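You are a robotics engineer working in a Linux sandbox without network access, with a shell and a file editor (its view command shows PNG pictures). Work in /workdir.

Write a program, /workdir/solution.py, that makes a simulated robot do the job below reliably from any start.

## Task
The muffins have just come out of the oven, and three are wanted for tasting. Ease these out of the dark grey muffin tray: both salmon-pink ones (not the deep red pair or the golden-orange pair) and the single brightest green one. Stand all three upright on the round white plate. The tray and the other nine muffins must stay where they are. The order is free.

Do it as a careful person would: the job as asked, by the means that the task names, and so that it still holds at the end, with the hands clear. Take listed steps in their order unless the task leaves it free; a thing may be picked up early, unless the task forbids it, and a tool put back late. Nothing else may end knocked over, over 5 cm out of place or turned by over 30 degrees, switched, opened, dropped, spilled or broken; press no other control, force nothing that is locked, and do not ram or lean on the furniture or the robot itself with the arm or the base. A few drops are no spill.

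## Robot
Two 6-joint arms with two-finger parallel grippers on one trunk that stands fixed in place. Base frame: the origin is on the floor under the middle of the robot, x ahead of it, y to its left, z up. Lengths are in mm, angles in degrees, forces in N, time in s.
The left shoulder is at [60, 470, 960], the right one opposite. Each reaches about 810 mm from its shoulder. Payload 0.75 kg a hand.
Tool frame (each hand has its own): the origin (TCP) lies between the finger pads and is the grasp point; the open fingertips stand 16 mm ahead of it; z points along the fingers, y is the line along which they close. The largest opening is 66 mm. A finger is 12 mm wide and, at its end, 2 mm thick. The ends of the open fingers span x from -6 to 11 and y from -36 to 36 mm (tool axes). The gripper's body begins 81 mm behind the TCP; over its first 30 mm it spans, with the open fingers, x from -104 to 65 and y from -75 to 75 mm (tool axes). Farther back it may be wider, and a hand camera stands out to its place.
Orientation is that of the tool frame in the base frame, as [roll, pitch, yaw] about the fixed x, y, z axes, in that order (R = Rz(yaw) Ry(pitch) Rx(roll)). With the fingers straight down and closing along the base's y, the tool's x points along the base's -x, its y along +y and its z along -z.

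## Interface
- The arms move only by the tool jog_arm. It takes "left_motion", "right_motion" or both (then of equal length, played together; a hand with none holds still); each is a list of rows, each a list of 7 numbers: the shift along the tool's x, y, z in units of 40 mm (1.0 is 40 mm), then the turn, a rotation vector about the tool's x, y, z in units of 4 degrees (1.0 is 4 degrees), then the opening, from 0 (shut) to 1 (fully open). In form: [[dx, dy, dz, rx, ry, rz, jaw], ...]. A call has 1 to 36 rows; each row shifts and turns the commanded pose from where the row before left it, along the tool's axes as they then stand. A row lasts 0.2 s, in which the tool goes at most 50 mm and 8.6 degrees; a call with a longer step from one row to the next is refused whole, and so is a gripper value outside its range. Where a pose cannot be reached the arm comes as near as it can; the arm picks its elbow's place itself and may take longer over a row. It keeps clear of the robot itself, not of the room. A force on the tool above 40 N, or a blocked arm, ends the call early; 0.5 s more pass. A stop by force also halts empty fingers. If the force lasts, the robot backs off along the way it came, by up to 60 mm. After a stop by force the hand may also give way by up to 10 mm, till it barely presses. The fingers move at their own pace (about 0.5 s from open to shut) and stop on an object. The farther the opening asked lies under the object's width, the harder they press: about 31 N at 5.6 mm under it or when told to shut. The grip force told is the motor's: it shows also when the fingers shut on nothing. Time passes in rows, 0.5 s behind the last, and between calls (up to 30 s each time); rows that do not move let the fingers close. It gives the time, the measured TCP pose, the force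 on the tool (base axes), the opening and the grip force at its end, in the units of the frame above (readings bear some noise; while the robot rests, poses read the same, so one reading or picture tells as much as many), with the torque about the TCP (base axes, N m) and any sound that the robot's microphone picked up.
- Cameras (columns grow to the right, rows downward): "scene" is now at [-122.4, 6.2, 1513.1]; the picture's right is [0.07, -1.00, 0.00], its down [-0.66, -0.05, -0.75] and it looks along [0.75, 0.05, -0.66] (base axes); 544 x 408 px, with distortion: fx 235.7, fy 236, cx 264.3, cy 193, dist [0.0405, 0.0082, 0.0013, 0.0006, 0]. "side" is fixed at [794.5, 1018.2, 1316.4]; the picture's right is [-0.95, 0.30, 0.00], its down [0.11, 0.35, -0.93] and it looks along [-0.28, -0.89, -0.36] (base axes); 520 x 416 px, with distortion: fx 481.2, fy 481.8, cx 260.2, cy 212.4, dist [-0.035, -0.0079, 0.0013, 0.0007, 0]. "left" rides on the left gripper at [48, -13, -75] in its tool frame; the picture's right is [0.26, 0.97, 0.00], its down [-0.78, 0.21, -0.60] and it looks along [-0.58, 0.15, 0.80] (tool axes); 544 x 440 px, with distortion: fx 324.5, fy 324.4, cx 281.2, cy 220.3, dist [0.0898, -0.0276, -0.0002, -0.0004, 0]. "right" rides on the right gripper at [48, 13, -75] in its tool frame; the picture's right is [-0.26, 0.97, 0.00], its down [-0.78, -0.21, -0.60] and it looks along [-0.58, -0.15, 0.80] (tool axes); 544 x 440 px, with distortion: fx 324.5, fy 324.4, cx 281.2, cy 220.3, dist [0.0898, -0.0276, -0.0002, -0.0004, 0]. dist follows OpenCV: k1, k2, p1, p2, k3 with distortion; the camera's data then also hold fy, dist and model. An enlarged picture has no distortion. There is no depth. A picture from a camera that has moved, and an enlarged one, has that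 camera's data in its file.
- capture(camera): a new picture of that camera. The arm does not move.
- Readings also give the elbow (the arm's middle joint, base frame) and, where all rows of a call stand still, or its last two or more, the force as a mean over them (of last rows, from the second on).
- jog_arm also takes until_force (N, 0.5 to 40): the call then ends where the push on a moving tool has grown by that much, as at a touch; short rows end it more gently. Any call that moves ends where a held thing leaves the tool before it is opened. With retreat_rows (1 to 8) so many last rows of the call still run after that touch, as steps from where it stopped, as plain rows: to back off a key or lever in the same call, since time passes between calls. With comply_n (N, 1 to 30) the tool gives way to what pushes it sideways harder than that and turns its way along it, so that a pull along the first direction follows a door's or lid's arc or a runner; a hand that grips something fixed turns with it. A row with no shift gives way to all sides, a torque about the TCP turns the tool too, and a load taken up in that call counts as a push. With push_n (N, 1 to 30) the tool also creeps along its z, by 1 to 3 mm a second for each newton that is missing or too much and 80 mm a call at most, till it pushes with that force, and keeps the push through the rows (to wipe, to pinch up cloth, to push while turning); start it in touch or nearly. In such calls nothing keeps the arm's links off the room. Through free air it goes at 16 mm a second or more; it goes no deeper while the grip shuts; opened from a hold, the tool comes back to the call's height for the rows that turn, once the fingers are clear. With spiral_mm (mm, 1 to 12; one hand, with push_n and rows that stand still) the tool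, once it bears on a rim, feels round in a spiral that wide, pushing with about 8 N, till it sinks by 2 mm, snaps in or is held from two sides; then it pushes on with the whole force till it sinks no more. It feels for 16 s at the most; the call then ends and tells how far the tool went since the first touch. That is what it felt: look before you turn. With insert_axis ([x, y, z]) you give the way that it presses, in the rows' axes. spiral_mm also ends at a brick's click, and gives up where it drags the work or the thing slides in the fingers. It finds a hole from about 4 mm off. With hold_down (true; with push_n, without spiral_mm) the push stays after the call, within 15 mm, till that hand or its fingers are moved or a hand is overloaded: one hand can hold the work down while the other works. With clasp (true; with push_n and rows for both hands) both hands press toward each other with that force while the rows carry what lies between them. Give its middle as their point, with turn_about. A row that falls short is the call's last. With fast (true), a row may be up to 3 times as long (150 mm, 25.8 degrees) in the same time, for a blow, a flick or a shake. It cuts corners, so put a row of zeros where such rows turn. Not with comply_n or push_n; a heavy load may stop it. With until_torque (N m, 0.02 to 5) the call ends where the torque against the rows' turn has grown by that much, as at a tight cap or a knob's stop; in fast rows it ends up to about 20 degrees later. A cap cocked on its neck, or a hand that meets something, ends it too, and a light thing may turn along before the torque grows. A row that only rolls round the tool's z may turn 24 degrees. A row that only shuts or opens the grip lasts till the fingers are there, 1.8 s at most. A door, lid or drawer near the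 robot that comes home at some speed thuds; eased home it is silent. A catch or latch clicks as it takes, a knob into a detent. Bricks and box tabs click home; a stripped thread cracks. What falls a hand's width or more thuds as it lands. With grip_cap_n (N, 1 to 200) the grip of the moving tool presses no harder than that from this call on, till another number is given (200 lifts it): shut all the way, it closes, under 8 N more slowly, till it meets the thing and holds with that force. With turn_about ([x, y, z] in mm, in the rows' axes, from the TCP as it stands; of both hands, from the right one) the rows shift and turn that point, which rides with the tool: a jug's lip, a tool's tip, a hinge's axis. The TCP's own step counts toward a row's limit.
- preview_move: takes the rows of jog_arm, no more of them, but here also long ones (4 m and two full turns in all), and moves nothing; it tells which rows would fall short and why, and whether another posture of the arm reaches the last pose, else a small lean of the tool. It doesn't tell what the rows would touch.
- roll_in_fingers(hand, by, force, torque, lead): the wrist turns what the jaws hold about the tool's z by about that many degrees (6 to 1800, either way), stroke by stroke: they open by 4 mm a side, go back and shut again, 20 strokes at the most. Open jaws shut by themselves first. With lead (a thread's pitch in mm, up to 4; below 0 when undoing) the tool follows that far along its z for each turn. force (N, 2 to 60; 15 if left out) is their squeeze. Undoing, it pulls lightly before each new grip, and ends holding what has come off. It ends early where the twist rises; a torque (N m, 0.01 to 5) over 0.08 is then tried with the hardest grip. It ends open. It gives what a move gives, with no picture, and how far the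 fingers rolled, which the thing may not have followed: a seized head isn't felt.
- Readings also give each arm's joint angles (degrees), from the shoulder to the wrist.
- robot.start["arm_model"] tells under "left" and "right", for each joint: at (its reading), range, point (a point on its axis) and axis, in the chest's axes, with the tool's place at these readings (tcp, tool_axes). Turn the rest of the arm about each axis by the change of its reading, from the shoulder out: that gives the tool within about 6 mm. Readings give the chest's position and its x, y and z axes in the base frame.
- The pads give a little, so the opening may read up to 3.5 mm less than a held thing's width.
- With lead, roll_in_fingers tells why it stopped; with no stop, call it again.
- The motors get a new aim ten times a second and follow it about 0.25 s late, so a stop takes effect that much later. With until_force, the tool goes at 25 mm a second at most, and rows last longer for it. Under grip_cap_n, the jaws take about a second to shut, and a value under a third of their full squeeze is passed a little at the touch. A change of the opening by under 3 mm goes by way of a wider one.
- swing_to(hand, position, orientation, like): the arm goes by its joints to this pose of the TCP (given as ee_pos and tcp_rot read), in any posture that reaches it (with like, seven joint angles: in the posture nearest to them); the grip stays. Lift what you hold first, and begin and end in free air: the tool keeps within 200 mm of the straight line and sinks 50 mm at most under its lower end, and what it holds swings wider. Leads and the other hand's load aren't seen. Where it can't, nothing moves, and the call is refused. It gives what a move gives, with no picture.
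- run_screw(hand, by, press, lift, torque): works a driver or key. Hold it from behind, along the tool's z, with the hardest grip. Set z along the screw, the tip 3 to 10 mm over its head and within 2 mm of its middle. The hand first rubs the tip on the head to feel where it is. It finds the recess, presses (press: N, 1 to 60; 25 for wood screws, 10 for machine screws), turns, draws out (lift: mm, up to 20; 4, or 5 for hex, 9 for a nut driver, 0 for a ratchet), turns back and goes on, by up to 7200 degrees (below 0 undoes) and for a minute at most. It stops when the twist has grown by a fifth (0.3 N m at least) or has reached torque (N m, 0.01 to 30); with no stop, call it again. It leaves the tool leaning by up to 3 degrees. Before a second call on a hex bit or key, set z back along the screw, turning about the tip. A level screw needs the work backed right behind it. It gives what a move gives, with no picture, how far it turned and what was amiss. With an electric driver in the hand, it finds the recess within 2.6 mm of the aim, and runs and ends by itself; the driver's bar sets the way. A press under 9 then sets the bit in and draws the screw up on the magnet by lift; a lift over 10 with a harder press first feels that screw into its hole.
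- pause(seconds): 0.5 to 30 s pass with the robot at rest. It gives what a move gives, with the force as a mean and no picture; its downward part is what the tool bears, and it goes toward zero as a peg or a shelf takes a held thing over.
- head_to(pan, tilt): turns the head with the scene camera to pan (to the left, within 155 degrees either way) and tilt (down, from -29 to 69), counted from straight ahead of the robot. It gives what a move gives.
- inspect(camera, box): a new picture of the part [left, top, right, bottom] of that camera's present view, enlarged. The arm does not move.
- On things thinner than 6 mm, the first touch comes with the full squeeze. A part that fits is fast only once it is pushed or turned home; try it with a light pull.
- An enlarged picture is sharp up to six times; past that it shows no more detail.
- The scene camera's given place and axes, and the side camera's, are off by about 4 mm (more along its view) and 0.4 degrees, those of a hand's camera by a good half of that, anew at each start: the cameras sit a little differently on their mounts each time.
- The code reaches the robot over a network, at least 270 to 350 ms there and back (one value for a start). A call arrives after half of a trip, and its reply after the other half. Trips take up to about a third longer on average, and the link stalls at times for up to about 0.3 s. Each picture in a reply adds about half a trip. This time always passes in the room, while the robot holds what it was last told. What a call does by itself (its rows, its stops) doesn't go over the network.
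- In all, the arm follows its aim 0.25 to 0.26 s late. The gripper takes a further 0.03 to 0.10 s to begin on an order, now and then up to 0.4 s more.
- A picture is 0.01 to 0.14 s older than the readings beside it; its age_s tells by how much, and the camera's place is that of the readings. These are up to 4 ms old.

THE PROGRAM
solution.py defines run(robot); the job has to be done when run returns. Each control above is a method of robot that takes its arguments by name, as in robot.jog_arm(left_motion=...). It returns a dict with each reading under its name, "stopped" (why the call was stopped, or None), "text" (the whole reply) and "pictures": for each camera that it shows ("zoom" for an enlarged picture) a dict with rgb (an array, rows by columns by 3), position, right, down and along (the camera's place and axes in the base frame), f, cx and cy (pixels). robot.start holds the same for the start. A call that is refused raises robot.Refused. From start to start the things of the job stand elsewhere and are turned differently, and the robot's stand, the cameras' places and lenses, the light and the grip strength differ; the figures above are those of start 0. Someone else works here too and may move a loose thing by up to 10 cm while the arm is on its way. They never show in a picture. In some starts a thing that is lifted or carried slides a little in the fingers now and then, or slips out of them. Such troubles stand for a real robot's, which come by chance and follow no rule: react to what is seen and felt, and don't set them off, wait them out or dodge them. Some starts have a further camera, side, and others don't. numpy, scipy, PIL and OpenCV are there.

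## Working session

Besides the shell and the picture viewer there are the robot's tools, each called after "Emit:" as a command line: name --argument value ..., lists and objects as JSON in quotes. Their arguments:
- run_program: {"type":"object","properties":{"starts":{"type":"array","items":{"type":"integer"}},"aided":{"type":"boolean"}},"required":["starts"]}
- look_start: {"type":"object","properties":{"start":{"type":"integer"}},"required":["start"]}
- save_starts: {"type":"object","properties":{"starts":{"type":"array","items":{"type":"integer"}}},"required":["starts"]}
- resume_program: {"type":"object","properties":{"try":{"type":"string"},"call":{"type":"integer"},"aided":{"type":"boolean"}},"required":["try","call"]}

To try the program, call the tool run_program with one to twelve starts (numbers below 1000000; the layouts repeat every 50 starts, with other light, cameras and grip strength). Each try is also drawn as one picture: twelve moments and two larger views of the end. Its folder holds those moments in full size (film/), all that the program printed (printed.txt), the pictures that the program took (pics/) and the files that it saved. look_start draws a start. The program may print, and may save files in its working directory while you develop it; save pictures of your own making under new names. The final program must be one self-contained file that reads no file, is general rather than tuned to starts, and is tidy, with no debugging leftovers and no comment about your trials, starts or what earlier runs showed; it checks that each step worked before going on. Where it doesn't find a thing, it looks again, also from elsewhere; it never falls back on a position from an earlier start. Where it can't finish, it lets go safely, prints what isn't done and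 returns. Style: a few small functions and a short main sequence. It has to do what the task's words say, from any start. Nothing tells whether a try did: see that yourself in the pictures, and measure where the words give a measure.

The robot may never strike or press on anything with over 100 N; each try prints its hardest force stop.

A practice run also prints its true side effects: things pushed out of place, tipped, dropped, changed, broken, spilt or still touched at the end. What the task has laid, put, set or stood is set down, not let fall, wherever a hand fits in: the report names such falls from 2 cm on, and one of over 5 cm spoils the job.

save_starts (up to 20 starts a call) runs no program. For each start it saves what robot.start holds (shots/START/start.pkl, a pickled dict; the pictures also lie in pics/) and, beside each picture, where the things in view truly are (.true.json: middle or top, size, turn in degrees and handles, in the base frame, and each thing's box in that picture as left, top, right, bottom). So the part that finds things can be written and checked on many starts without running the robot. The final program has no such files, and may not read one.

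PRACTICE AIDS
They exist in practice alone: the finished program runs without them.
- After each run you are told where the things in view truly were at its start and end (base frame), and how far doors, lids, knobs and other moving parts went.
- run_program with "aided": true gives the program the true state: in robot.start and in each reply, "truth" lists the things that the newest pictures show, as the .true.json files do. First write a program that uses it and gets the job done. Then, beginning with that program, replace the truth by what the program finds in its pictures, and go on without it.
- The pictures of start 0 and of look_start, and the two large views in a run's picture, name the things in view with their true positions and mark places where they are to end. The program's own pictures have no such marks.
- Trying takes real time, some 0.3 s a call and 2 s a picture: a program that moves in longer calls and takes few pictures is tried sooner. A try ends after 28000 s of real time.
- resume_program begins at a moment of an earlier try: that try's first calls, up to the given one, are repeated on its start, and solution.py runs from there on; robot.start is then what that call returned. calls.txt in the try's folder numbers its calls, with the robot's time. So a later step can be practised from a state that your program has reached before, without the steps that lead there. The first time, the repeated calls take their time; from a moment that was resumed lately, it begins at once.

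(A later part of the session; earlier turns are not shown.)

Emit:
run_program --starts '[0,2,9,15,13,6,17,32]' --aided true

```text
start 0: the program ran to its end; ended at 37 s after 20 calls; force stops 0; side effects: none; picture: runs/009_start0/film.png
truly, at the start (base frame, mm): pink muffin middle [680.0, 455.0, 930.0]; plate top [544.0, -57.0, 946.0], turned 167.0 degrees; pink muffin middle [678.0, 537.0, 932.0]; bright green muffin middle [761.0, 540.0, 932.0]; side plate middle [544.0, -57.0, 950.0], turned 167.0 degrees
truly, at the end (base frame, mm): pink muffin middle [680.0, 455.0, 930.0]; plate top [544.0, -57.0, 946.0], turned 167.0 degrees; pink muffin middle [678.0, 537.0, 932.0]; bright green muffin middle [761.0, 540.0, 932.0]; red muffin middle [675.0, 621.0, 932.0]; large burner cap middle [690.0, 507.0, 901.0], turned -90.0 degrees; large burner crown middle [690.0, 507.0, 892.0], turned -90.0 degrees; muffin tin middle [759.0, 582.0, 925.0], turned -88.0 degrees; yellow muffin middle [758.0, 624.0, 932.0]; pale green muffin middle [764.0, 457.0, 932.0]; red muffin middle [671.0, 705.0, 931.0]; pan support middle [805.0, 514.0, 895.0], turned -90.0 degrees; cooker back right knob middle [527.0, 515.0, 825.0], turned to 0.0 degrees (shut 0.0, open 160.0); yellow muffin middle [754.0, 707.0, 932.0]; orange muffin middle [845.0, 543.0, 932.0]; cooker front right knob middle [527.0, 425.0, 825.0], turned to 0.0 degrees (shut 0.0, open 160.0)
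truly, parts that move: cooker back right knob turns from 0 (shut) to 160 (open) degrees: 0 at the start, 0 to 0 on the way, 0 at the end; cooker front right knob turns from 0 (shut) to 160 (open) degrees: 0 at the start, 0 to 0 on the way, 0 at the end; cooker oven dial turns from 0 (shut) to 260 (open) degrees: 0 at the start, 0 to 0 on the way, 0 at the end
[ 300.0 -469.9 1149.9] err [ 3.1 -0.6 -0.7] [ 0.9 -0.1  0.0] lead [ 0.1 -0.3 -0.5 -0.1  0.2  0.1] [-4.3  0.9 -9.4] None []
[  320.0   470.1  1149.9] err [-1.2  2.9  0.9] [-1.3 -0.3  0.2] lead [ 0.1 -0.5 -0.7 -0.1 -0.2  0.1] [-1.6 -0.5 -6.2] None []
[  190.0   695.1  1149.9] err [ 0.7 -1.6 -0.8] [-0.0 -0.8 -0.5] lead [ 0.1  0.2 -0.7 -0.1  0.2  0.1] [-3.5 -8.3 -8.3] None []
[  340.0   470.1  1129.9] err [ 0.2  6.1  0.6] [ 0.3 -0.2  0.8] lead [ 0.1  0.1 -0.6  0.1 -0.1  0.1] [-9.5  0.9 -7.5] None []
[  442.5    53.5  1136.0] err [-23.6  23.9 -14.0] [-0.8 -1.1 -0.3] lead [-0.1  0.2 -0.7  0.1  0.2 -0.1] [-15.1  17.2 -13.5] None []
[  390.0   470.1  1099.9] err [ 1.9 -2.2 -0.1] [-0.4  0.6 -0.9] lead [-0.1 -1.1  0.2 -0.1 -0.2  0.1] [12.5 -0.4  6.5] None []
[  628.3   531.6  1008.0] err [-4.2  0.3 -0.5] [-0.1  0.2  0.3] lead [-0.0  0.2 -0.7 -0.0  0.1 -0.0] [-16.2  -1.9  -3.0] None []
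[ 678.0  537.0  983.0] err [ 4.0  0.0  1.5] [-0.2 -0.3 -0.2] lead [ 0.1 -0.5  0.2 -0.1 -0.2  0.1] [-20.7  -3.3  -5.4] None []
[ 675.0  537.0  983.0] err [ 1.6  0.7 -7.2] [ 0.2  0.5 -0.2] lead [ 0.1 -2.0  0.2 -0.1 -0.2  0.1] [ 24.5   2.5   1.8] None []
[ 678.0  539.0  978.0] err [ 1.6  2.9  6.0] [-0.2 -0.6  0.2] lead [ 0.1 -2.0  0.0 -0.1 -0.2  0.1] [ 3.1  0.2 -5.3] None []
[ 677.0  537.0  973.0] err [ 1.4  3.4  3.2] [ 0.1 -0.5  0.4] lead [ 0.1 -2.0  0.2  0.1  0.0 -0.0] [ 24.1   3.6   2.2] None []
[ 680.0  535.0  973.0] err [ 1.4 -0.4  5.5] [ 0.3 -0.5 -0.0] lead [-0.0  0.2 -0.2  0.1  0.0 -0.1] [-21.6  -1.6  -4.7] None []
[ 638.0  537.0  973.0] err [ 3.0 -2.1 -2.2] [-0.1 -0.2 -0.0] lead [-0.1 -1.9  0.2  0.1  0.2 -0.1] [ 21.0   0.6   0.3] None []
[ 638.0  537.0  998.0] err [-1.5 -0.6  1.0] [-0.1 -0.5 -0.1] lead [-0.1 -1.2 -0.7 -0.1  0.2  0.1] [ 1.7 -0.1 -7.9] None []

start 2: the program ran to its end; ended at 31 s after 20 calls; force stops 0; side effects: none; picture: runs/009_start2/film.png
truly, at the start (base frame, mm): pink muffin middle [580.0, 605.0, 930.0]; plate top [445.0, 204.0, 946.0], turned -1.0 degrees; pink muffin middle [578.0, 687.0, 932.0]; bright green muffin middle [661.0, 690.0, 932.0]; side plate middle [445.0, 204.0, 950.0], turned -1.0 degrees; wooden coaster middle [594.0, 416.0, 944.0], turned -94.0 degrees; lid middle [698.0, 401.0, 1118.0], turned -70.0 degrees
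truly, at the end (base frame, mm): pink muffin middle [580.0, 605.0, 930.0]; plate top [445.0, 204.0, 946.0], turned -1.0 degrees; pink muffin middle [578.0, 687.0, 932.0]; bright green muffin middle [661.0, 690.0, 932.0]; red muffin middle [575.0, 771.0, 932.0]; large burner cap middle [590.0, 657.0, 901.0], turned -90.0 degrees; large burner crown middle [590.0, 657.0, 892.0], turned -90.0 degrees; muffin tin middle [659.0, 732.0, 925.0], turned -88.0 degrees; yellow muffin middle [658.0, 774.0, 932.0]; pale green muffin middle [664.0, 607.0, 932.0]; red muffin middle [571.0, 855.0, 931.0]; pan support middle [705.0, 664.0, 895.0], turned -90.0 degrees; cooker back right knob middle [427.0, 665.0, 825.0], turned to 0.0 degrees (shut 0.0, open 160.0); yellow muffin middle [654.0, 857.0, 932.0]; orange muffin middle [745.0, 693.0, 932.0]; olive green muffin middle [742.0, 777.0, 932.0]
truly, parts that move: cooker front right knob turns from 0 (shut) to 160 (open) degrees: 0 at the start, 0 to 0 on the way, 0 at the end; cooker back right knob turns from 0 (shut) to 160 (open) degrees: 0 at the start, 0 to 0 on the way, 0 at the end; cooker oven dial turns from 0 (shut) to 260 (open) degrees: 0 at the start, 0 to 0 on the way, 0 at the end
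[ 300.1 -469.9 1149.9] err [-0.6  0.4  2.0] [-0.2 -0.3  0.1] lead [-0.1  0.2 -0.4  0.1  0.1  0.1] [ -9.5  -1.0 -13.2] None []
[  320.1   470.1  1149.9] err [-1.1 -0.1  0.7] [-0.1  0.4 -0.1] lead [ 0.0 -0.9  0.2 -0.1 -0.2  0.1] [10.3 -0.9 11.0] None []
[  190.1   695.1  1149.9] err [-0.6  0.4 -1.6] [-0.3 -0.9 -0.1] lead [ 0.1  0.2 -0.7 -0.1  0.2  0.1] [-3.3 -8.1 -8.4] None []
[  340.1   470.1  1129.9] err [ 2.4  4.6  0.1] [ 0.1 -0.2  0.8] lead [ 0.1 -0.1 -0.5  0.1  0.1 -0.1] [ -9.2   0.2 -10.4] None []
[  321.6   289.3  1136.0] err [ 1.9  1.6 -1.7] [ 0.2 -0.2 -0.2] lead [ 0.1  0.1 -0.7  0.1  0.2  0.1] [-7.9  5.8 -8.3] None []
[  390.1   470.1  1099.9] err [ 2.1 -3.2 -0.3] [ 0.0  0.1 -0.6] lead [-0.1 -0.3 -0.3 -0.1 -0.2  0.1] [-10.8  -0.2  -7.0] None []
[  531.9   667.7  1008.0] err [ 1.6 -1.2 -3.0] [-0.4  0.0 -0.1] lead [-0.1 -0.1 -0.7 -0.1  0.2  0.1] [-17.3  -8.0  -7.2] None []
[ 578.0  687.0  983.0] err [-0.1  0.9 -2.2] [-0.1  0.5  0.3] lead [-0.0 -0.4 -0.1  0.0 -0.2  0.1] [-21.7  -9.2  -7.3] None []
[ 575.0  687.0  983.0] err [ 0.1  1.3 -9.3] [-0.4  0.9  0.3] lead [-0.1 -1.8  0.2  0.1 -0.2 -0.1] [ 25.5  10.3   5.7] None []
[ 578.0  689.0  978.0] err [ 0.1 -0.3  1.3] [ 0.3 -0.1 -0.1] lead [ 0.0 -1.6 -0.7  0.1 -0.1 -0.1] [ 2.8  1.9 -5.2] None []
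[ 577.0  687.0  973.0] err [ 0.7  0.2  2.8] [ 0.2 -0.3 -0.1] lead [ 0.1 -1.7  0.2  0.1 -0.2  0.1] [ 25.0  11.4   5.1] None []
[ 580.0  685.0  973.0] err [ 1.0  0.8  6.0] [ 0.4 -0.9 -0.0] lead [ 0.1  0.2 -0.7 -0.1  0.2  0.1] [-22.4  -7.7  -6.9] None []
[ 538.0  687.0  973.0] err [ 0.9 -0.9 -5.0] [-0.4  0.7 -0.1] lead [-0.1 -1.7  0.2 -0.1 -0.2 -0.1] [ 21.6   8.6   3.1] None []
[ 538.0  687.0  998.0] err [-1.2  0.5  1.6] [-0.0 -0.2  0.0] lead [-0.0 -1.4 -0.7 -0.1  0.2  0.1] [ 1.4  1.2 -8.7] None []

start 9: the program ran to its end; ended at 36 s after 20 calls; force stops 0; side effects: none; picture: runs/009_start9/film.png
truly, at the start (base frame, mm): pink muffin middle [480.0, 355.0, 930.0]; plate top [332.0, -118.0, 946.0], turned 31.0 degrees; pink muffin middle [478.0, 437.0, 932.0]; bright green muffin middle [561.0, 440.0, 932.0]; side plate middle [332.0, -118.0, 950.0], turned 31.0 degrees; wooden coaster middle [494.0, 166.0, 944.0], turned -94.0 degrees; cooling rack middle [620.0, -250.0, 949.0], turned -90.0 degrees; lid middle [598.0, 151.0, 1118.0], turned -70.0 degrees; soda bottle middle [598.0, 151.0, 1031.0], turned -70.0 degrees; top drawer middle [530.0, -52.0, 803.0], slid to 0.0 (shut 0.0, open 615.0); cooker front right knob middle [327.0, 325.0, 825.0], turned to 0.0 degrees (shut 0.0, open 160.0); recipe sheet middle [715.0, 82.0, 998.0], its own corners [[666.0, 149.0, 940.0], [690.0, 3.0, 941.0], [765.0, 15.0, 1055.0], [745.0, 162.0, 1053.0]], 60% lying open
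truly, at the end (base frame, mm): pink muffin middle [480.0, 355.0, 930.0]; plate top [332.0, -118.0, 946.0], turned 31.0 degrees; pink muffin middle [478.0, 437.0, 932.0]; bright green muffin middle [561.0, 440.0, 932.0]; red muffin middle [475.0, 521.0, 932.0]; large burner cap middle [490.0, 407.0, 901.0], turned -90.0 degrees; large burner crown middle [490.0, 407.0, 892.0], turned -90.0 degrees; muffin tin middle [559.0, 482.0, 925.0], turned -88.0 degrees; yellow muffin middle [558.0, 524.0, 932.0]; pale green muffin middle [564.0, 357.0, 932.0]; red muffin middle [471.0, 605.0, 931.0]; pan support middle [605.0, 414.0, 895.0], turned -90.0 degrees; cooker back right knob middle [327.0, 415.0, 825.0], turned to 0.0 degrees (shut 0.0, open 160.0); yellow muffin middle [555.0, 607.0, 932.0]; orange muffin middle [645.0, 443.0, 932.0]; olive green muffin middle [642.0, 527.0, 932.0]
truly, parts that move: top drawer slides from 0 (shut) to 615 (open) mm: 0 at the start, 0 to 0 on the way, 0 at the end; cooker front right knob turns from 0 (shut) to 160 (open) degrees: 0 at the start, 0 to 0 on the way, 0 at the end; cooker back right knob turns from 0 (shut) to 160 (open) degrees: 0 at the start, 0 to 0 on the way, 0 at the end; cooker oven dial turns from 0 (shut) to 260 (open) degrees: 0 at the start, 0 to 0 on the way, 0 at the end; cooker back left knob turns from 0 (shut) to 160 (open) degrees: 0 at the start, 0 to 0 on the way, 0 at the end; cooker front left knob turns from 0 (shut) to 160 (open) degrees: 0 at the start, 0 to 0 on the way, 0 at the end
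[ 299.9 -470.1 1149.9] err [ 0.8  1.0 -0.4] [ 0.5 -0.2  0.0] lead [ 0.0 -0.7 -0.7 -0.1  0.2 -0.1] [ 1.4  0.7 -9.5] None []
[  319.9   469.9  1149.9] err [-0.4  2.6 -1.4] [-1.0 -0.1  0.0] lead [ 0.1 -0.7 -0.7 -0.1  0.1  0.1] [ 2.3 -0.6 -5.9] None []
[  189.9   694.9  1149.9] err [ 0.8  0.7 -0.8] [-0.6 -0.9 -0.3] lead [ 0.1  0.1 -0.7 -0.1 -0.1  0.1] [-4.0 -7.9 -9.7] None []
[  339.9   469.9  1129.9] err [ 0.5  3.7 -0.8] [ 0.1  0.0  0.7] lead [ 0.1  0.2 -0.7  0.1 -0.1 -0.1] [-10.3   0.6  -8.3] None []
[  269.0    18.1  1136.0] err [-2.1  0.7 -4.4] [ 0.6 -0.1  0.0] lead [-0.1  0.2 -0.7  0.1  0.2 -0.1] [-10.1  21.3 -15.7] None []
[  389.9   469.9  1099.9] err [ 0.3 -2.9 -0.9] [-0.5  0.0 -0.5] lead [-0.1  0.2 -0.7 -0.1 -0.0  0.1] [-10.7  -1.5  -6.3] None []
[  428.2   440.9  1008.0] err [ 2.3 -0.9 -0.9] [-0.1  0.2 -0.1] lead [ 0.1 -0.4  0.2 -0.1 -0.2  0.1] [ 1.2  1.1  6.4] None []
[ 478.0  437.0  983.0] err [ 0.0  0.2 -4.3] [-0.0  0.6 -0.1] lead [ 0.0 -0.4 -0.6 -0.1 -0.2  0.1] [-13.6   0.2  -3.2] None []
[ 475.0  437.0  983.0] err [ 2.5  0.5 -7.6] [ 0.3  0.8 -0.2] lead [ 0.1 -1.4  0.2  0.1  0.1  0.1] [17.5 -0.4  2.6] None []
[ 478.0  439.0  978.0] err [-0.4 -0.3  0.1] [ 0.2 -0.2 -0.2] lead [-0.1 -1.2 -0.1  0.1  0.1 -0.0] [16.9 -2.8  2.1] None []
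[ 477.0  437.0  973.0] err [ 0.5  0.9  2.2] [-0.1 -0.4  0.3] lead [ 0.1  0.2  0.2  0.0 -0.1 -0.0] [ 3.9  2.5  7.2] None []
[ 480.0  435.0  973.0] err [ 0.2 -0.6  1.4] [-0.2 -0.2  0.2] lead [ 0.1  0.2 -0.7 -0.1  0.2 -0.0] [-13.5   1.6  -3.0] None []
[ 438.0  437.0  973.0] err [ 1.1 -0.2 -2.5] [ 0.0  0.2  0.1] lead [ 0.1 -1.3  0.2 -0.1 -0.1  0.1] [ 14.9   0.4   3.1] None []
[ 438.0  437.0  998.0] err [-0.9  0.5 -0.3] [ 0.1 -0.0  0.0] lead [-0.1 -1.1 -0.7  0.1  0.2 -0.1] [ 1.9  1.6 -8.4] None []

start 15: the program ran to its end; ended at 32 s after 20 calls; force stops 0; side effects: none; picture: runs/009_start15/film.png
truly, at the start (base frame, mm): pink muffin middle [480.0, 655.0, 930.0]; plate top [324.0, 124.0, 946.0], turned 29.0 degrees; pink muffin middle [478.0, 737.0, 932.0]; bright green muffin middle [561.0, 740.0, 932.0]; wooden coaster middle [494.0, 466.0, 944.0], turned -94.0 degrees; side plate middle [324.0, 124.0, 950.0], turned 29.0 degrees; lid middle [598.0, 451.0, 1118.0], turned -70.0 degrees; soda bottle middle [598.0, 451.0, 1031.0], turned -70.0 degrees; stoneware mixing bowl middle [635.0, -535.0, 1002.0], turned -90.0 degrees; top drawer middle [530.0, 248.0, 803.0], slid to 0.0 (shut 0.0, open 615.0); cooker front right knob middle [327.0, 625.0, 825.0], turned to 0.0 degrees (shut 0.0, open 160.0); recipe sheet middle [715.0, 382.0, 998.0], its own corners [[666.0, 449.0, 940.0], [690.0, 303.0, 941.0], [765.0, 316.0, 1055.0], [745.0, 462.0, 1053.0]], 60% lying open; pale green muffin middle [564.0, 657.0, 932.0]; measuring jug middle [565.0, -790.0, 1012.0], turned -70.0 degrees; large burner cap middle [490.0, 707.0, 901.0], turned -90.0 degrees; cookery book middle [764.0, 409.0, 1055.0], turned -83.0 degrees
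truly, at the end (base frame, mm): pink muffin middle [480.0, 655.0, 930.0]; plate top [324.0, 124.0, 946.0], turned 29.0 degrees; pink muffin middle [478.0, 737.0, 932.0]; bright green muffin middle [561.0, 740.0, 932.0]; red muffin middle [475.0, 821.0, 932.0]; large burner cap middle [490.0, 707.0, 901.0], turned -90.0 degrees; large burner crown middle [490.0, 707.0, 892.0], turned -90.0 degrees; muffin tin middle [559.0, 782.0, 925.0], turned -88.0 degrees; yellow muffin middle [558.0, 824.0, 932.0]; pale green muffin middle [564.0, 657.0, 932.0]; red muffin middle [471.0, 905.0, 931.0]; pan support middle [605.0, 714.0, 895.0], turned -90.0 degrees; yellow muffin middle [554.0, 907.0, 932.0]; cooker back right knob middle [327.0, 715.0, 825.0], turned to 0.0 degrees (shut 0.0, open 160.0); orange muffin middle [645.0, 743.0, 932.0]; olive green muffin middle [642.0, 827.0, 932.0]
truly, parts that move: top drawer slides from 0 (shut) to 615 (open) mm: 0 at the start, 0 to 0 on the way, 0 at the end; cooker front right knob turns from 0 (shut) to 160 (open) degrees: 0 at the start, 0 to 0 on the way, 0 at the end; cooker back right knob turns from 0 (shut) to 160 (open) degrees: 0 at the start, 0 to 0 on the way, 0 at the end; cooker oven dial turns from 0 (shut) to 260 (open) degrees: 0 at the start, 0 to 0 on the way, 0 at the end
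[ 300.0 -469.9 1150.0] err [-0.3 -0.6  1.4] [ 0.1 -0.6  0.1] lead [ 0.1  0.2 -0.7 -0.1  0.2  0.1] [-10.4   1.4 -13.6] None []
[  320.0   470.1  1150.0] err [-1.1 -1.0 -0.0] [-0.1 -0.1  0.1] lead [-0.1 -0.7 -0.7  0.0  0.1 -0.1] [ 1.0 -0.2 -8.6] None []
[  190.0   695.1  1150.0] err [-1.3  0.0 -1.9] [-0.8 -0.6 -0.3] lead [ 0.1  0.2 -0.7 -0.1 -0.2  0.1] [ -3.8  -7.7 -10.3] None []
[  340.0   470.1  1130.0] err [ 2.0  2.2 -0.2] [ 0.2  0.2  0.6] lead [ 0.1 -0.3 -0.4  0.1 -0.2 -0.1] [-10.6   0.7  -8.6] None []
[  233.0   243.3  1136.0] err [ 0.1  2.6 -2.4] [ 0.2 -0.1 -0.1] lead [ 0.1  0.2 -0.7 -0.0  0.0  0.1] [-6.0  8.0 -7.5] None []
[  390.0   470.1  1100.0] err [ 2.5 -2.3  2.1] [-0.1  0.1 -0.6] lead [-0.1 -0.3  0.2 -0.1 -0.2  0.1] [-10.2  -1.1  -7.5] None []
[  435.9   710.1  1008.0] err [ 3.8 -1.8  0.5] [-0.4 -0.3  0.1] lead [-0.1 -0.2 -0.2 -0.1 -0.2 -0.1] [-11.6  -8.1  -4.6] None []
[ 478.0  737.0  983.0] err [ 2.0  1.9  0.0] [-0.4 -0.3  0.5] lead [ 0.1 -0.2  0.1 -0.1 -0.2 -0.1] [-13.4  -8.6  -3.0] None []
[ 475.0  737.0  983.0] err [ 3.5  4.5 -2.4] [ 0.4  0.3  0.2] lead [ 0.1 -1.6  0.2  0.1 -0.2 -0.1] [ 15.8  11.0   3.0] None []
[ 478.0  739.0  978.0] err [-0.5 -0.6  1.2] [ 0.1  0.1 -0.3] lead [-0.1 -1.5  0.1  0.1 -0.2  0.1] [ 17.6  10.2   3.4] None []
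[ 477.0  737.0  973.0] err [-0.7  0.7  0.0] [ 0.1  0.1 -0.3] lead [ 0.1 -1.5  0.2 -0.1 -0.2  0.1] [ 15.8  10.8   2.2] None []
[ 480.0  735.0  973.0] err [-0.0 -1.1  0.5] [-0.1 -0.3  0.3] lead [ 0.1  0.2 -0.7 -0.1  0.2 -0.1] [-11.4  -7.5  -5.0] None []
[ 438.0  737.0  973.0] err [ 2.1 -1.0  1.3] [-0.2 -0.1  0.2] lead [-0.1 -1.5  0.2  0.0 -0.2 -0.1] [ 13.6  10.4   3.5] None []
[ 438.0  737.0  998.0] err [-0.5  1.4 -0.7] [ 0.2 -0.3  0.2] lead [ 0.1 -1.3 -0.7 -0.1  0.2 -0.1] [ 1.0 -1.4 -7.8] None []

start 13: the program ran to its end; ended at 34 s after 20 calls; force stops 0; side effects: none; picture: runs/009_start13/film.png
truly, at the start (base frame, mm): pink muffin middle [480.0, 355.0, 930.0]; plate top [345.0, -180.0, 946.0], turned 70.0 degrees; pink muffin middle [478.0, 437.0, 932.0]; bright green muffin middle [561.0, 440.0, 932.0]; red muffin middle [475.0, 521.0, 932.0]; red muffin middle [471.0, 605.0, 931.0]; large burner cap middle [490.0, 407.0, 901.0], turned -90.0 degrees; muffin tin middle [559.0, 482.0, 925.0], turned -88.0 degrees; large burner crown middle [490.0, 407.0, 892.0], turned -90.0 degrees; yellow muffin middle [558.0, 524.0, 932.0]; pale green muffin middle [564.0, 357.0, 932.0]; yellow muffin middle [555.0, 607.0, 932.0]; side plate middle [345.0, -180.0, 950.0], turned 70.0 degrees; pan support middle [605.0, 414.0, 895.0], turned -90.0 degrees; cooker back right knob middle [327.0, 415.0, 825.0], turned to 0.0 degrees (shut 0.0, open 160.0); cooker oven dial middle [328.0, 550.0, 825.0], turned to 0.0 degrees (shut 0.0, open 260.0)
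truly, at the end (base frame, mm): pink muffin middle [480.0, 355.0, 930.0]; plate top [345.0, -180.0, 946.0], turned 70.0 degrees; pink muffin middle [478.0, 437.0, 932.0]; bright green muffin middle [561.0, 440.0, 932.0]; red muffin middle [475.0, 521.0, 932.0]; large burner cap middle [490.0, 407.0, 901.0], turned -90.0 degrees; large burner crown middle [490.0, 407.0, 892.0], turned -90.0 degrees; muffin tin middle [559.0, 482.0, 925.0], turned -88.0 degrees; yellow muffin middle [558.0, 524.0, 932.0]; pale green muffin middle [564.0, 357.0, 932.0]; red muffin middle [471.0, 605.0, 931.0]; pan support middle [605.0, 414.0, 895.0], turned -90.0 degrees; cooker back right knob middle [327.0, 415.0, 825.0], turned to 0.0 degrees (shut 0.0, open 160.0); yellow muffin middle [555.0, 607.0, 932.0]; orange muffin middle [645.0, 443.0, 932.0]; orange muffin middle [648.0, 360.0, 932.0]
truly, parts that move: cooker back right knob turns from 0 (shut) to 160 (open) degrees: 0 at the start, 0 to 0 on the way, 0 at the end; cooker oven dial turns from 0 (shut) to 260 (open) degrees: 0 at the start, 0 to 0 on the way, 0 at the end; cooker front right knob turns from 0 (shut) to 160 (open) degrees: 0 at the start, 0 to 0 on the way, 0 at the end; cooker back left knob turns from 0 (shut) to 160 (open) degrees: 0 at the start, 0 to 0 on the way, 0 at the end; cooker front left knob turns from 0 (shut) to 160 (open) degrees: 0 at the start, 0 to 0 on the way, 0 at the end; top drawer slides from 0 (shut) to 615 (open) mm: 0 at the start, 0 to 0 on the way, 0 at the end
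[ 300.1 -469.9 1149.9] err [ 0.4 -0.1  1.6] [ 0.2 -0.2  0.1] lead [-0.0 -0.8  0.2 -0.1  0.0 -0.0] [ 12.3   1.0   9.6] None []
[  320.1   470.1  1149.9] err [-1.3  0.8  1.5] [-0.0 -0.2  0.0] lead [ 0.1 -0.6  0.2 -0.1  0.1  0.0] [ 8.7 -0.4  8.1] None []
[  190.1   695.1  1149.9] err [-2.4 -1.0  1.7] [ 0.1 -0.8  0.1] lead [ 0.1  0.2 -0.7 -0.1 -0.2  0.1] [-3.1 -7.4 -9.4] None []
[  340.1   470.1  1129.9] err [-0.3  2.6 -0.5] [-0.0  0.1  0.8] lead [ 0.1  0.2 -0.7  0.1 -0.2 -0.1] [-9.6  0.2 -9.8] None []
[ 284.8  -42.6 1136.0] err [-16.3  29.8 -51.6] [ 2.2  0.7 -0.4] lead [-0.1  0.2 -0.7  0.1  0.2 -0.0] [ 11.0 -24.4  12.0] None []
[  390.1   470.1  1099.9] err [-1.0  2.5  2.9] [-2.1 -0.7 -0.5] lead [ 0.1  0.2 -0.7 -0.1 -0.1  0.1] [-10.3  -1.4  -8.7] None []
[  428.2   440.9  1008.0] err [ 0.4  2.5 -0.1] [-0.2  0.0  0.3] lead [ 0.1  0.2  0.1 -0.1 -0.1  0.1] [ 1.4  1.2  4.9] None []
[ 478.0  437.0  983.0] err [ 1.5 -0.2  0.0] [-0.2  0.1 -0.2] lead [ 0.1 -0.1 -0.3 -0.1 -0.2  0.1] [-12.8   1.8  -2.6] None []
[ 475.0  437.0  983.0] err [ 3.4  0.4 -2.3] [ 0.1  0.1 -0.1] lead [ 0.1 -1.4  0.2 -0.1 -0.1  0.1] [ 16.6   0.2   2.7] None []
[ 478.0  439.0  978.0] err [-0.7 -1.0  1.1] [ 0.1  0.1 -0.1] lead [-0.1 -1.2  0.2  0.1 -0.2 -0.1] [15.5 -2.3  3.5] None []
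[ 477.0  437.0  973.0] err [-0.3  1.2 -0.4] [-0.0 -0.3  0.3] lead [ 0.1  0.2 -0.2  0.1  0.2 -0.1] [ 4.3  0.6  4.9] None []
[ 480.0  435.0  973.0] err [-1.1  0.1  0.1] [-0.0 -0.1  0.3] lead [ 0.0  0.2 -0.7  0.0  0.2 -0.1] [-12.4   2.7  -5.1] None []
[ 438.0  437.0  973.0] err [ 0.8 -1.5  0.2] [ 0.1 -0.3 -0.2] lead [-0.0 -1.2  0.1  0.1  0.0 -0.1] [13.5 -0.2  2.1] None []
[ 438.0  437.0  998.0] err [-1.1 -0.9 -1.0] [ 0.0  0.2 -0.3] lead [-0.1 -1.2 -0.7 -0.0  0.2 -0.0] [ 0.9 -1.0 -7.0] None []

start 6: the program ran to its end; ended at 34 s after 20 calls; force stops 0; side effects: none; picture: runs/009_start6/film.png
truly, at the start (base frame, mm): pink muffin middle [630.0, 555.0, 930.0]; plate top [503.0, 175.0, 946.0], turned -83.0 degrees; pink muffin middle [628.0, 637.0, 932.0]; bright green muffin middle [711.0, 640.0, 932.0]; side plate middle [503.0, 175.0, 950.0], turned -83.0 degrees; wooden coaster middle [644.0, 366.0, 944.0], turned -94.0 degrees
truly, at the end (base frame, mm): pink muffin middle [630.0, 555.0, 930.0]; plate top [503.0, 175.0, 946.0], turned -83.0 degrees; pink muffin middle [628.0, 637.0, 932.0]; bright green muffin middle [711.0, 640.0, 932.0]; red muffin middle [625.0, 721.0, 932.0]; large burner cap middle [640.0, 607.0, 901.0], turned -90.0 degrees; large burner crown middle [640.0, 607.0, 892.0], turned -90.0 degrees; muffin tin middle [709.0, 682.0, 925.0], turned -88.0 degrees; pale green muffin middle [714.0, 557.0, 932.0]; yellow muffin middle [708.0, 724.0, 932.0]; red muffin middle [621.0, 805.0, 931.0]; pan support middle [755.0, 614.0, 895.0], turned -90.0 degrees; cooker back right knob middle [477.0, 615.0, 825.0], turned to 0.0 degrees (shut 0.0, open 160.0); yellow muffin middle [704.0, 807.0, 932.0]; orange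 muffin middle [795.0, 643.0, 932.0]; cooker front right knob middle [477.0, 525.0, 825.0], turned to 0.0 degrees (shut 0.0, open 160.0)
truly, parts that move: cooker front right knob turns from 0 (shut) to 160 (open) degrees: 0 at the start, 0 to 0 on the way, 0 at the end; cooker back right knob turns from 0 (shut) to 160 (open) degrees: 0 at the start, 0 to 0 on the way, 0 at the end; cooker oven dial turns from 0 (shut) to 260 (open) degrees: 0 at the start, 0 to 0 on the way, 0 at the end
[ 299.9 -470.0 1150.0] err [-1.0 -3.2  1.5] [ 1.1 -0.4  0.0] lead [ 0.1  0.2 -0.7 -0.1  0.2  0.1] [ -8.2   1.3 -11.5] None []
[  319.9   470.0  1150.0] err [-0.2  1.5 -0.3] [-0.5 -0.0  0.1] lead [ 0.1 -0.8 -0.2 -0.1 -0.2  0.1] [ 6.7  0.4  3.0] None []
[  189.9   695.0  1150.0] err [-0.6 -0.5 -0.6] [-0.4 -0.2 -0.6] lead [ 0.1  0.1 -0.7 -0.1 -0.2  0.1] [ -5.1  -8.6 -11.1] None []
[  339.9   470.0  1130.0] err [ 1.5  4.8 -0.8] [ 0.0 -0.1  1.0] lead [ 0.1  0.0 -0.7  0.1  0.1 -0.1] [-11.3   1.3  -9.7] None []
[  378.1   258.1  1136.0] err [ 0.1 -0.4 -1.1] [ 0.4  0.0 -0.3] lead [-0.1  0.1 -0.7  0.1 -0.1 -0.0] [-12.6   8.3 -11.3] None []
[  389.9   470.0  1100.0] err [ 2.4 -2.9 -2.1] [-0.3  0.3 -0.8] lead [-0.1 -1.1  0.2 -0.1 -0.2  0.1] [13.5 -1.1  9.0] None []
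[  580.0   622.9  1008.0] err [-1.2 -0.8  0.1] [-0.2  0.0 -0.1] lead [-0.1  0.2 -0.7 -0.1 -0.2  0.1] [-14.9  -5.2  -3.4] None []
[ 628.0  637.0  983.0] err [ 0.3 -0.0 -1.2] [-0.1 -0.1  0.1] lead [ 0.1  0.2 -0.7 -0.1  0.2  0.1] [-20.0  -4.8  -5.8] None []
[ 625.0  637.0  983.0] err [ 0.6  0.6 -3.7] [-0.2  0.7  0.0] lead [-0.1 -1.9  0.2  0.1 -0.2 -0.1] [ 22.8   5.2   2.0] None []
[ 628.0  639.0  978.0] err [-1.0  0.2  1.3] [ 0.1  0.0 -0.0] lead [-0.1  0.2  0.1  0.1 -0.2 -0.1] [ 5.7  0.9  6.8] None []
[ 627.0  637.0  973.0] err [-0.3  0.3 -0.5] [ 0.2 -0.0  0.0] lead [ 0.1  0.2  0.0  0.0 -0.1  0.1] [ 5.5  2.1  6.1] None []
[ 630.0  635.0  973.0] err [-0.6  0.1  0.8] [-0.1 -0.0  0.1] lead [ 0.1  0.2 -0.7 -0.1  0.2  0.1] [-19.9  -4.7  -4.8] None []
[ 588.0  637.0  973.0] err [ 1.1 -0.4 -2.4] [-0.1  0.2  0.1] lead [-0.1 -1.8  0.2  0.1 -0.2 -0.1] [ 19.1   5.4   1.5] None []
[ 588.0  637.0  998.0] err [-1.1 -0.5 -1.0] [-0.1  0.3  0.0] lead [-0.1 -1.7 -0.7  0.1  0.1 -0.1] [-0.1 -0.5 -9.7] None []

start 17: the program ran to its end; ended at 31 s after 20 calls; force stops 0; side effects: none; picture: runs/009_start17/film.png
truly, at the start (base frame, mm): pink muffin middle [580.0, 605.0, 930.0]; plate top [439.0, 166.0, 946.0], turned -148.0 degrees; pink muffin middle [578.0, 687.0, 932.0]; bright green muffin middle [661.0, 690.0, 932.0]; side plate middle [439.0, 166.0, 950.0], turned -148.0 degrees; wooden coaster middle [594.0, 416.0, 944.0], turned -94.0 degrees; lid middle [698.0, 401.0, 1118.0], turned -70.0 degrees; soda bottle middle [698.0, 401.0, 1031.0], turned -70.0 degrees
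truly, at the end (base frame, mm): pink muffin middle [580.0, 605.0, 930.0]; plate top [439.0, 166.0, 946.0], turned -148.0 degrees; pink muffin middle [578.0, 687.0, 932.0]; bright green muffin middle [661.0, 690.0, 932.0]; red muffin middle [575.0, 771.0, 932.0]; large burner cap middle [590.0, 657.0, 901.0], turned -90.0 degrees; large burner crown middle [590.0, 657.0, 892.0], turned -90.0 degrees; muffin tin middle [659.0, 732.0, 925.0], turned -88.0 degrees; yellow muffin middle [658.0, 774.0, 932.0]; pale green muffin middle [664.0, 607.0, 932.0]; red muffin middle [571.0, 855.0, 931.0]; pan support middle [705.0, 664.0, 895.0], turned -90.0 degrees; cooker back right knob middle [427.0, 665.0, 825.0], turned to 0.0 degrees (shut 0.0, open 160.0); yellow muffin middle [654.0, 857.0, 932.0]; orange muffin middle [745.0, 693.0, 932.0]; olive green muffin middle [742.0, 777.0, 932.0]
truly, parts that move: cooker front right knob turns from 0 (shut) to 160 (open) degrees: 0 at the start, 0 to 0 on the way, 0 at the end; cooker back right knob turns from 0 (shut) to 160 (open) degrees: 0 at the start, 0 to 0 on the way, 0 at the end; cooker oven dial turns from 0 (shut) to 260 (open) degrees: 0 at the start, 0 to 0 on the way, 0 at the end
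[ 299.9 -470.1 1150.1] err [-0.4  0.3  1.3] [ 0.0 -0.6  0.2] lead [-0.1  0.2 -0.7  0.0  0.2  0.1] [ -7.6   1.0 -12.1] None []
[  319.9   469.9  1150.1] err [-0.2  0.5  1.3] [-0.2 -0.3  0.1] lead [ 0.1 -0.8  0.2 -0.1 -0.1 -0.0] [12.8 -0.8 12.3] None []
[  189.9   694.9  1150.1] err [-0.7  0.7 -1.1] [-0.7 -0.5 -0.2] lead [ 0.1  0.1 -0.7 -0.1 -0.2  0.1] [ -4.2  -9.3 -12.0] None []
[  339.9   469.9  1130.1] err [ 1.3  2.9 -2.8] [ 0.1  0.2  0.7] lead [ 0.1 -0.1 -0.7  0.1  0.2 -0.1] [-11.3   0.3  -9.4] None []
[  322.0   259.8  1136.0] err [ 1.5  1.3 -2.3] [ 0.2  0.1 -0.2] lead [ 0.1  0.1 -0.7 -0.0 -0.0  0.1] [ -9.9   8.8 -10.7] None []
[  389.9   469.9  1100.1] err [ 1.3 -2.3  0.1] [-0.1 -0.1 -0.5] lead [-0.1  0.0 -0.5 -0.1 -0.2  0.1] [-12.2  -0.6  -9.8] None []
[  531.9   667.7  1008.0] err [ 2.2 -1.4 -2.0] [-0.5  0.1  0.2] lead [-0.1 -0.3 -0.3 -0.1 -0.0 -0.1] [-19.3  -8.2  -8.2] None []
[ 578.0  687.0  983.0] err [ 0.4  0.8 -2.9] [-0.2  0.2  0.3] lead [-0.0 -0.3 -0.4 -0.1  0.1 -0.1] [-24.0 -10.9  -8.3] None []
[ 575.0  687.0  983.0] err [ 1.3  1.6 -7.1] [-0.1  0.7 -0.2] lead [-0.1 -1.8  0.2  0.1 -0.2  0.0] [ 28.3  11.1   6.7] None []
[ 578.0  689.0  978.0] err [-1.5  0.6 -0.8] [ 0.0  0.4  0.0] lead [-0.0 -1.8  0.2  0.1 -0.2  0.1] [ 16.5   6.3   2.3] None []
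[ 577.0  687.0  973.0] err [ 0.5  1.6  1.3] [ 0.3 -0.1  0.0] lead [ 0.1 -1.9  0.2  0.1 -0.2  0.1] [ 27.2  12.3   5.5] None []
[ 580.0  685.0  973.0] err [ 0.2 -0.6  2.7] [-0.1 -0.5 -0.1] lead [ 0.1  0.2 -0.7 -0.1  0.2  0.1] [-24.0  -8.9  -7.6] None []
[ 538.0  687.0  973.0] err [ 2.1 -1.7 -1.5] [-0.2 -0.1  0.3] lead [-0.1 -1.7  0.2  0.0  0.0 -0.1] [ 21.4   9.0   4.4] None []
[ 538.0  687.0  998.0] err [-1.1  0.7 -1.4] [ 0.2 -0.1 -0.2] lead [ 0.0 -1.5 -0.7 -0.1  0.2  0.1] [-1.5 -0.8 -9.5] None []

start 32: the program ran to its end; ended at 33 s after 20 calls; force stops 0; side effects: none; picture: runs/009_start32/film.png
truly, at the start (base frame, mm): pink muffin middle [480.0, 455.0, 930.0]; plate top [367.0, 81.0, 946.0], turned -93.0 degrees; pink muffin middle [478.0, 537.0, 932.0]; bright green muffin middle [561.0, 540.0, 932.0]; wooden coaster middle [494.0, 266.0, 944.0], turned -94.0 degrees; side plate middle [367.0, 81.0, 950.0], turned -93.0 degrees; lid middle [598.0, 251.0, 1118.0], turned -70.0 degrees; soda bottle middle [598.0, 251.0, 1031.0], turned -70.0 degrees; cooker front right knob middle [327.0, 425.0, 825.0], turned to 0.0 degrees (shut 0.0, open 160.0); pale green muffin middle [564.0, 457.0, 932.0]; large burner cap middle [490.0, 507.0, 901.0], turned -90.0 degrees; large burner crown middle [490.0, 507.0, 892.0], turned -90.0 degrees; cooling rack middle [620.0, -150.0, 949.0], turned -90.0 degrees; cooker back right knob middle [327.0, 515.0, 825.0], turned to 0.0 degrees (shut 0.0, open 160.0); recipe sheet middle [715.0, 182.0, 998.0], its own corners [[666.0, 249.0, 940.0], [690.0, 103.0, 941.0], [765.0, 115.0, 1055.0], [745.0, 262.0, 1053.0]], 60% lying open; top drawer middle [530.0, 48.0, 803.0], slid to 0.0 (shut 0.0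, open 615.0)
truly, at the end (base frame, mm): pink muffin middle [480.0, 455.0, 930.0]; plate top [367.0, 81.0, 946.0], turned -93.0 degrees; pink muffin middle [478.0, 537.0, 932.0]; bright green muffin middle [561.0, 540.0, 932.0]; red muffin middle [475.0, 621.0, 932.0]; large burner cap middle [490.0, 507.0, 901.0], turned -90.0 degrees; large burner crown middle [490.0, 507.0, 892.0], turned -90.0 degrees; muffin tin middle [559.0, 582.0, 925.0], turned -88.0 degrees; pale green muffin middle [564.0, 457.0, 932.0]; yellow muffin middle [558.0, 624.0, 932.0]; red muffin middle [471.0, 705.0, 931.0]; pan support middle [605.0, 514.0, 895.0], turned -90.0 degrees; cooker back right knob middle [327.0, 515.0, 825.0], turned to 0.0 degrees (shut 0.0, open 160.0); orange muffin middle [645.0, 543.0, 932.0]; yellow muffin middle [555.0, 707.0, 932.0]; orange muffin middle [648.0, 460.0, 932.0]
truly, parts that move: cooker front right knob turns from 0 (shut) to 160 (open) degrees: 0 at the start, 0 to 0 on the way, 0 at the end; cooker back right knob turns from 0 (shut) to 160 (open) degrees: 0 at the start, 0 to 0 on the way, 0 at the end; top drawer slides from 0 (shut) to 615 (open) mm: 0 at the start, 0 to 0 on the way, 0 at the end; cooker oven dial turns from 0 (shut) to 260 (open) degrees: 0 at the start, 0 to 0 on the way, 0 at the end; cooker back left knob turns from 0 (shut) to 160 (open) degrees: 0 at the start, 0 to 0 on the way, 0 at the end; cooker front left knob turns from 0 (shut) to 160 (open) degrees: 0 at the start, 0 to 0 on the way, 0 at the end
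[ 299.8 -470.0 1150.0] err [ 0.7 -1.9  1.2] [ 1.1 -0.6 -0.1] lead [ 0.1  0.2 -0.5 -0.1  0.2  0.1] [ -8.8   1.1 -11.8] None []
[  319.8   470.0  1150.0] err [-0.9 -0.6  1.3] [-0.6 -0.1  0.2] lead [ 0.1 -0.7 -0.6 -0.1  0.1 -0.1] [ 0.8 -0.8 -7.8] None []
[  189.8   695.0  1150.0] err [-0.7  1.1 -0.9] [-0.6 -0.4  0.1] lead [ 0.1 -0.0 -0.7 -0.1 -0.2  0.1] [ -3.1  -8.6 -10.5] None []
[  339.8   470.0  1130.0] err [-2.1  3.6 -1.0] [ 0.2  0.2  0.5] lead [ 0.1  0.2 -0.7  0.1 -0.2 -0.1] [-10.1   0.8  -9.1] None []
[  274.0   198.7  1136.0] err [ 0.8  0.7 -1.9] [ 0.2 -0.4  0.0] lead [ 0.1  0.2 -0.7  0.1  0.2 -0.1] [-6.4  9.2 -9.9] None []
[  389.8   470.0  1100.0] err [ 0.5 -4.2 -2.7] [-0.5  0.2 -0.4] lead [-0.1  0.1 -0.7 -0.1  0.2  0.1] [-10.8  -0.1  -7.5] None []
[  428.6   529.1  1008.0] err [ 2.9  0.6  1.1] [-0.3 -0.2  0.0] lead [ 0.0 -0.2  0.2 -0.1 -0.2  0.1] [ 1.3 -0.1  6.5] None []
[ 478.0  537.0  983.0] err [-0.3  1.4 -4.0] [-0.2  0.5  0.1] lead [ 0.1 -0.3 -0.7 -0.1 -0.1  0.1] [-13.8  -1.1  -2.7] None []
[ 475.0  537.0  983.0] err [ 2.1 -0.1 -5.9] [ 0.2  0.7  0.1] lead [-0.1 -1.4  0.2  0.1 -0.1 -0.1] [ 16.2   4.3   1.7] None []
[ 478.0  539.0  978.0] err [-0.1 -1.5  1.2] [ 0.0 -0.3 -0.0] lead [-0.1 -1.1  0.1  0.1 -0.0 -0.1] [ 16.5   1.2   3.3] None []
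[ 477.0  537.0  973.0] err [ 0.4  0.6  2.5] [ 0.2 -0.4  0.0] lead [ 0.1  0.2  0.2 -0.1 -0.2  0.1] [ 3.2  1.3  6.8] None []
[ 480.0  535.0  973.0] err [-0.0 -0.0  0.3] [ 0.1  0.0  0.0] lead [ 0.1  0.2 -0.6  0.1  0.1  0.0] [-14.9  -0.8  -5.8] None []
[ 438.0  537.0  973.0] err [ 1.8  0.3 -0.2] [-0.2  0.4 -0.0] lead [-0.1 -1.3  0.2  0.0 -0.2 -0.1] [ 14.8   0.3   3.4] None []
[ 438.0  537.0  998.0] err [-1.9 -0.3 -1.1] [-0.1 -0.2 -0.0] lead [ 0.1 -0.8 -0.7 -0.1  0.2  0.1] [ 0.5  1.2 -8.7] None []
```

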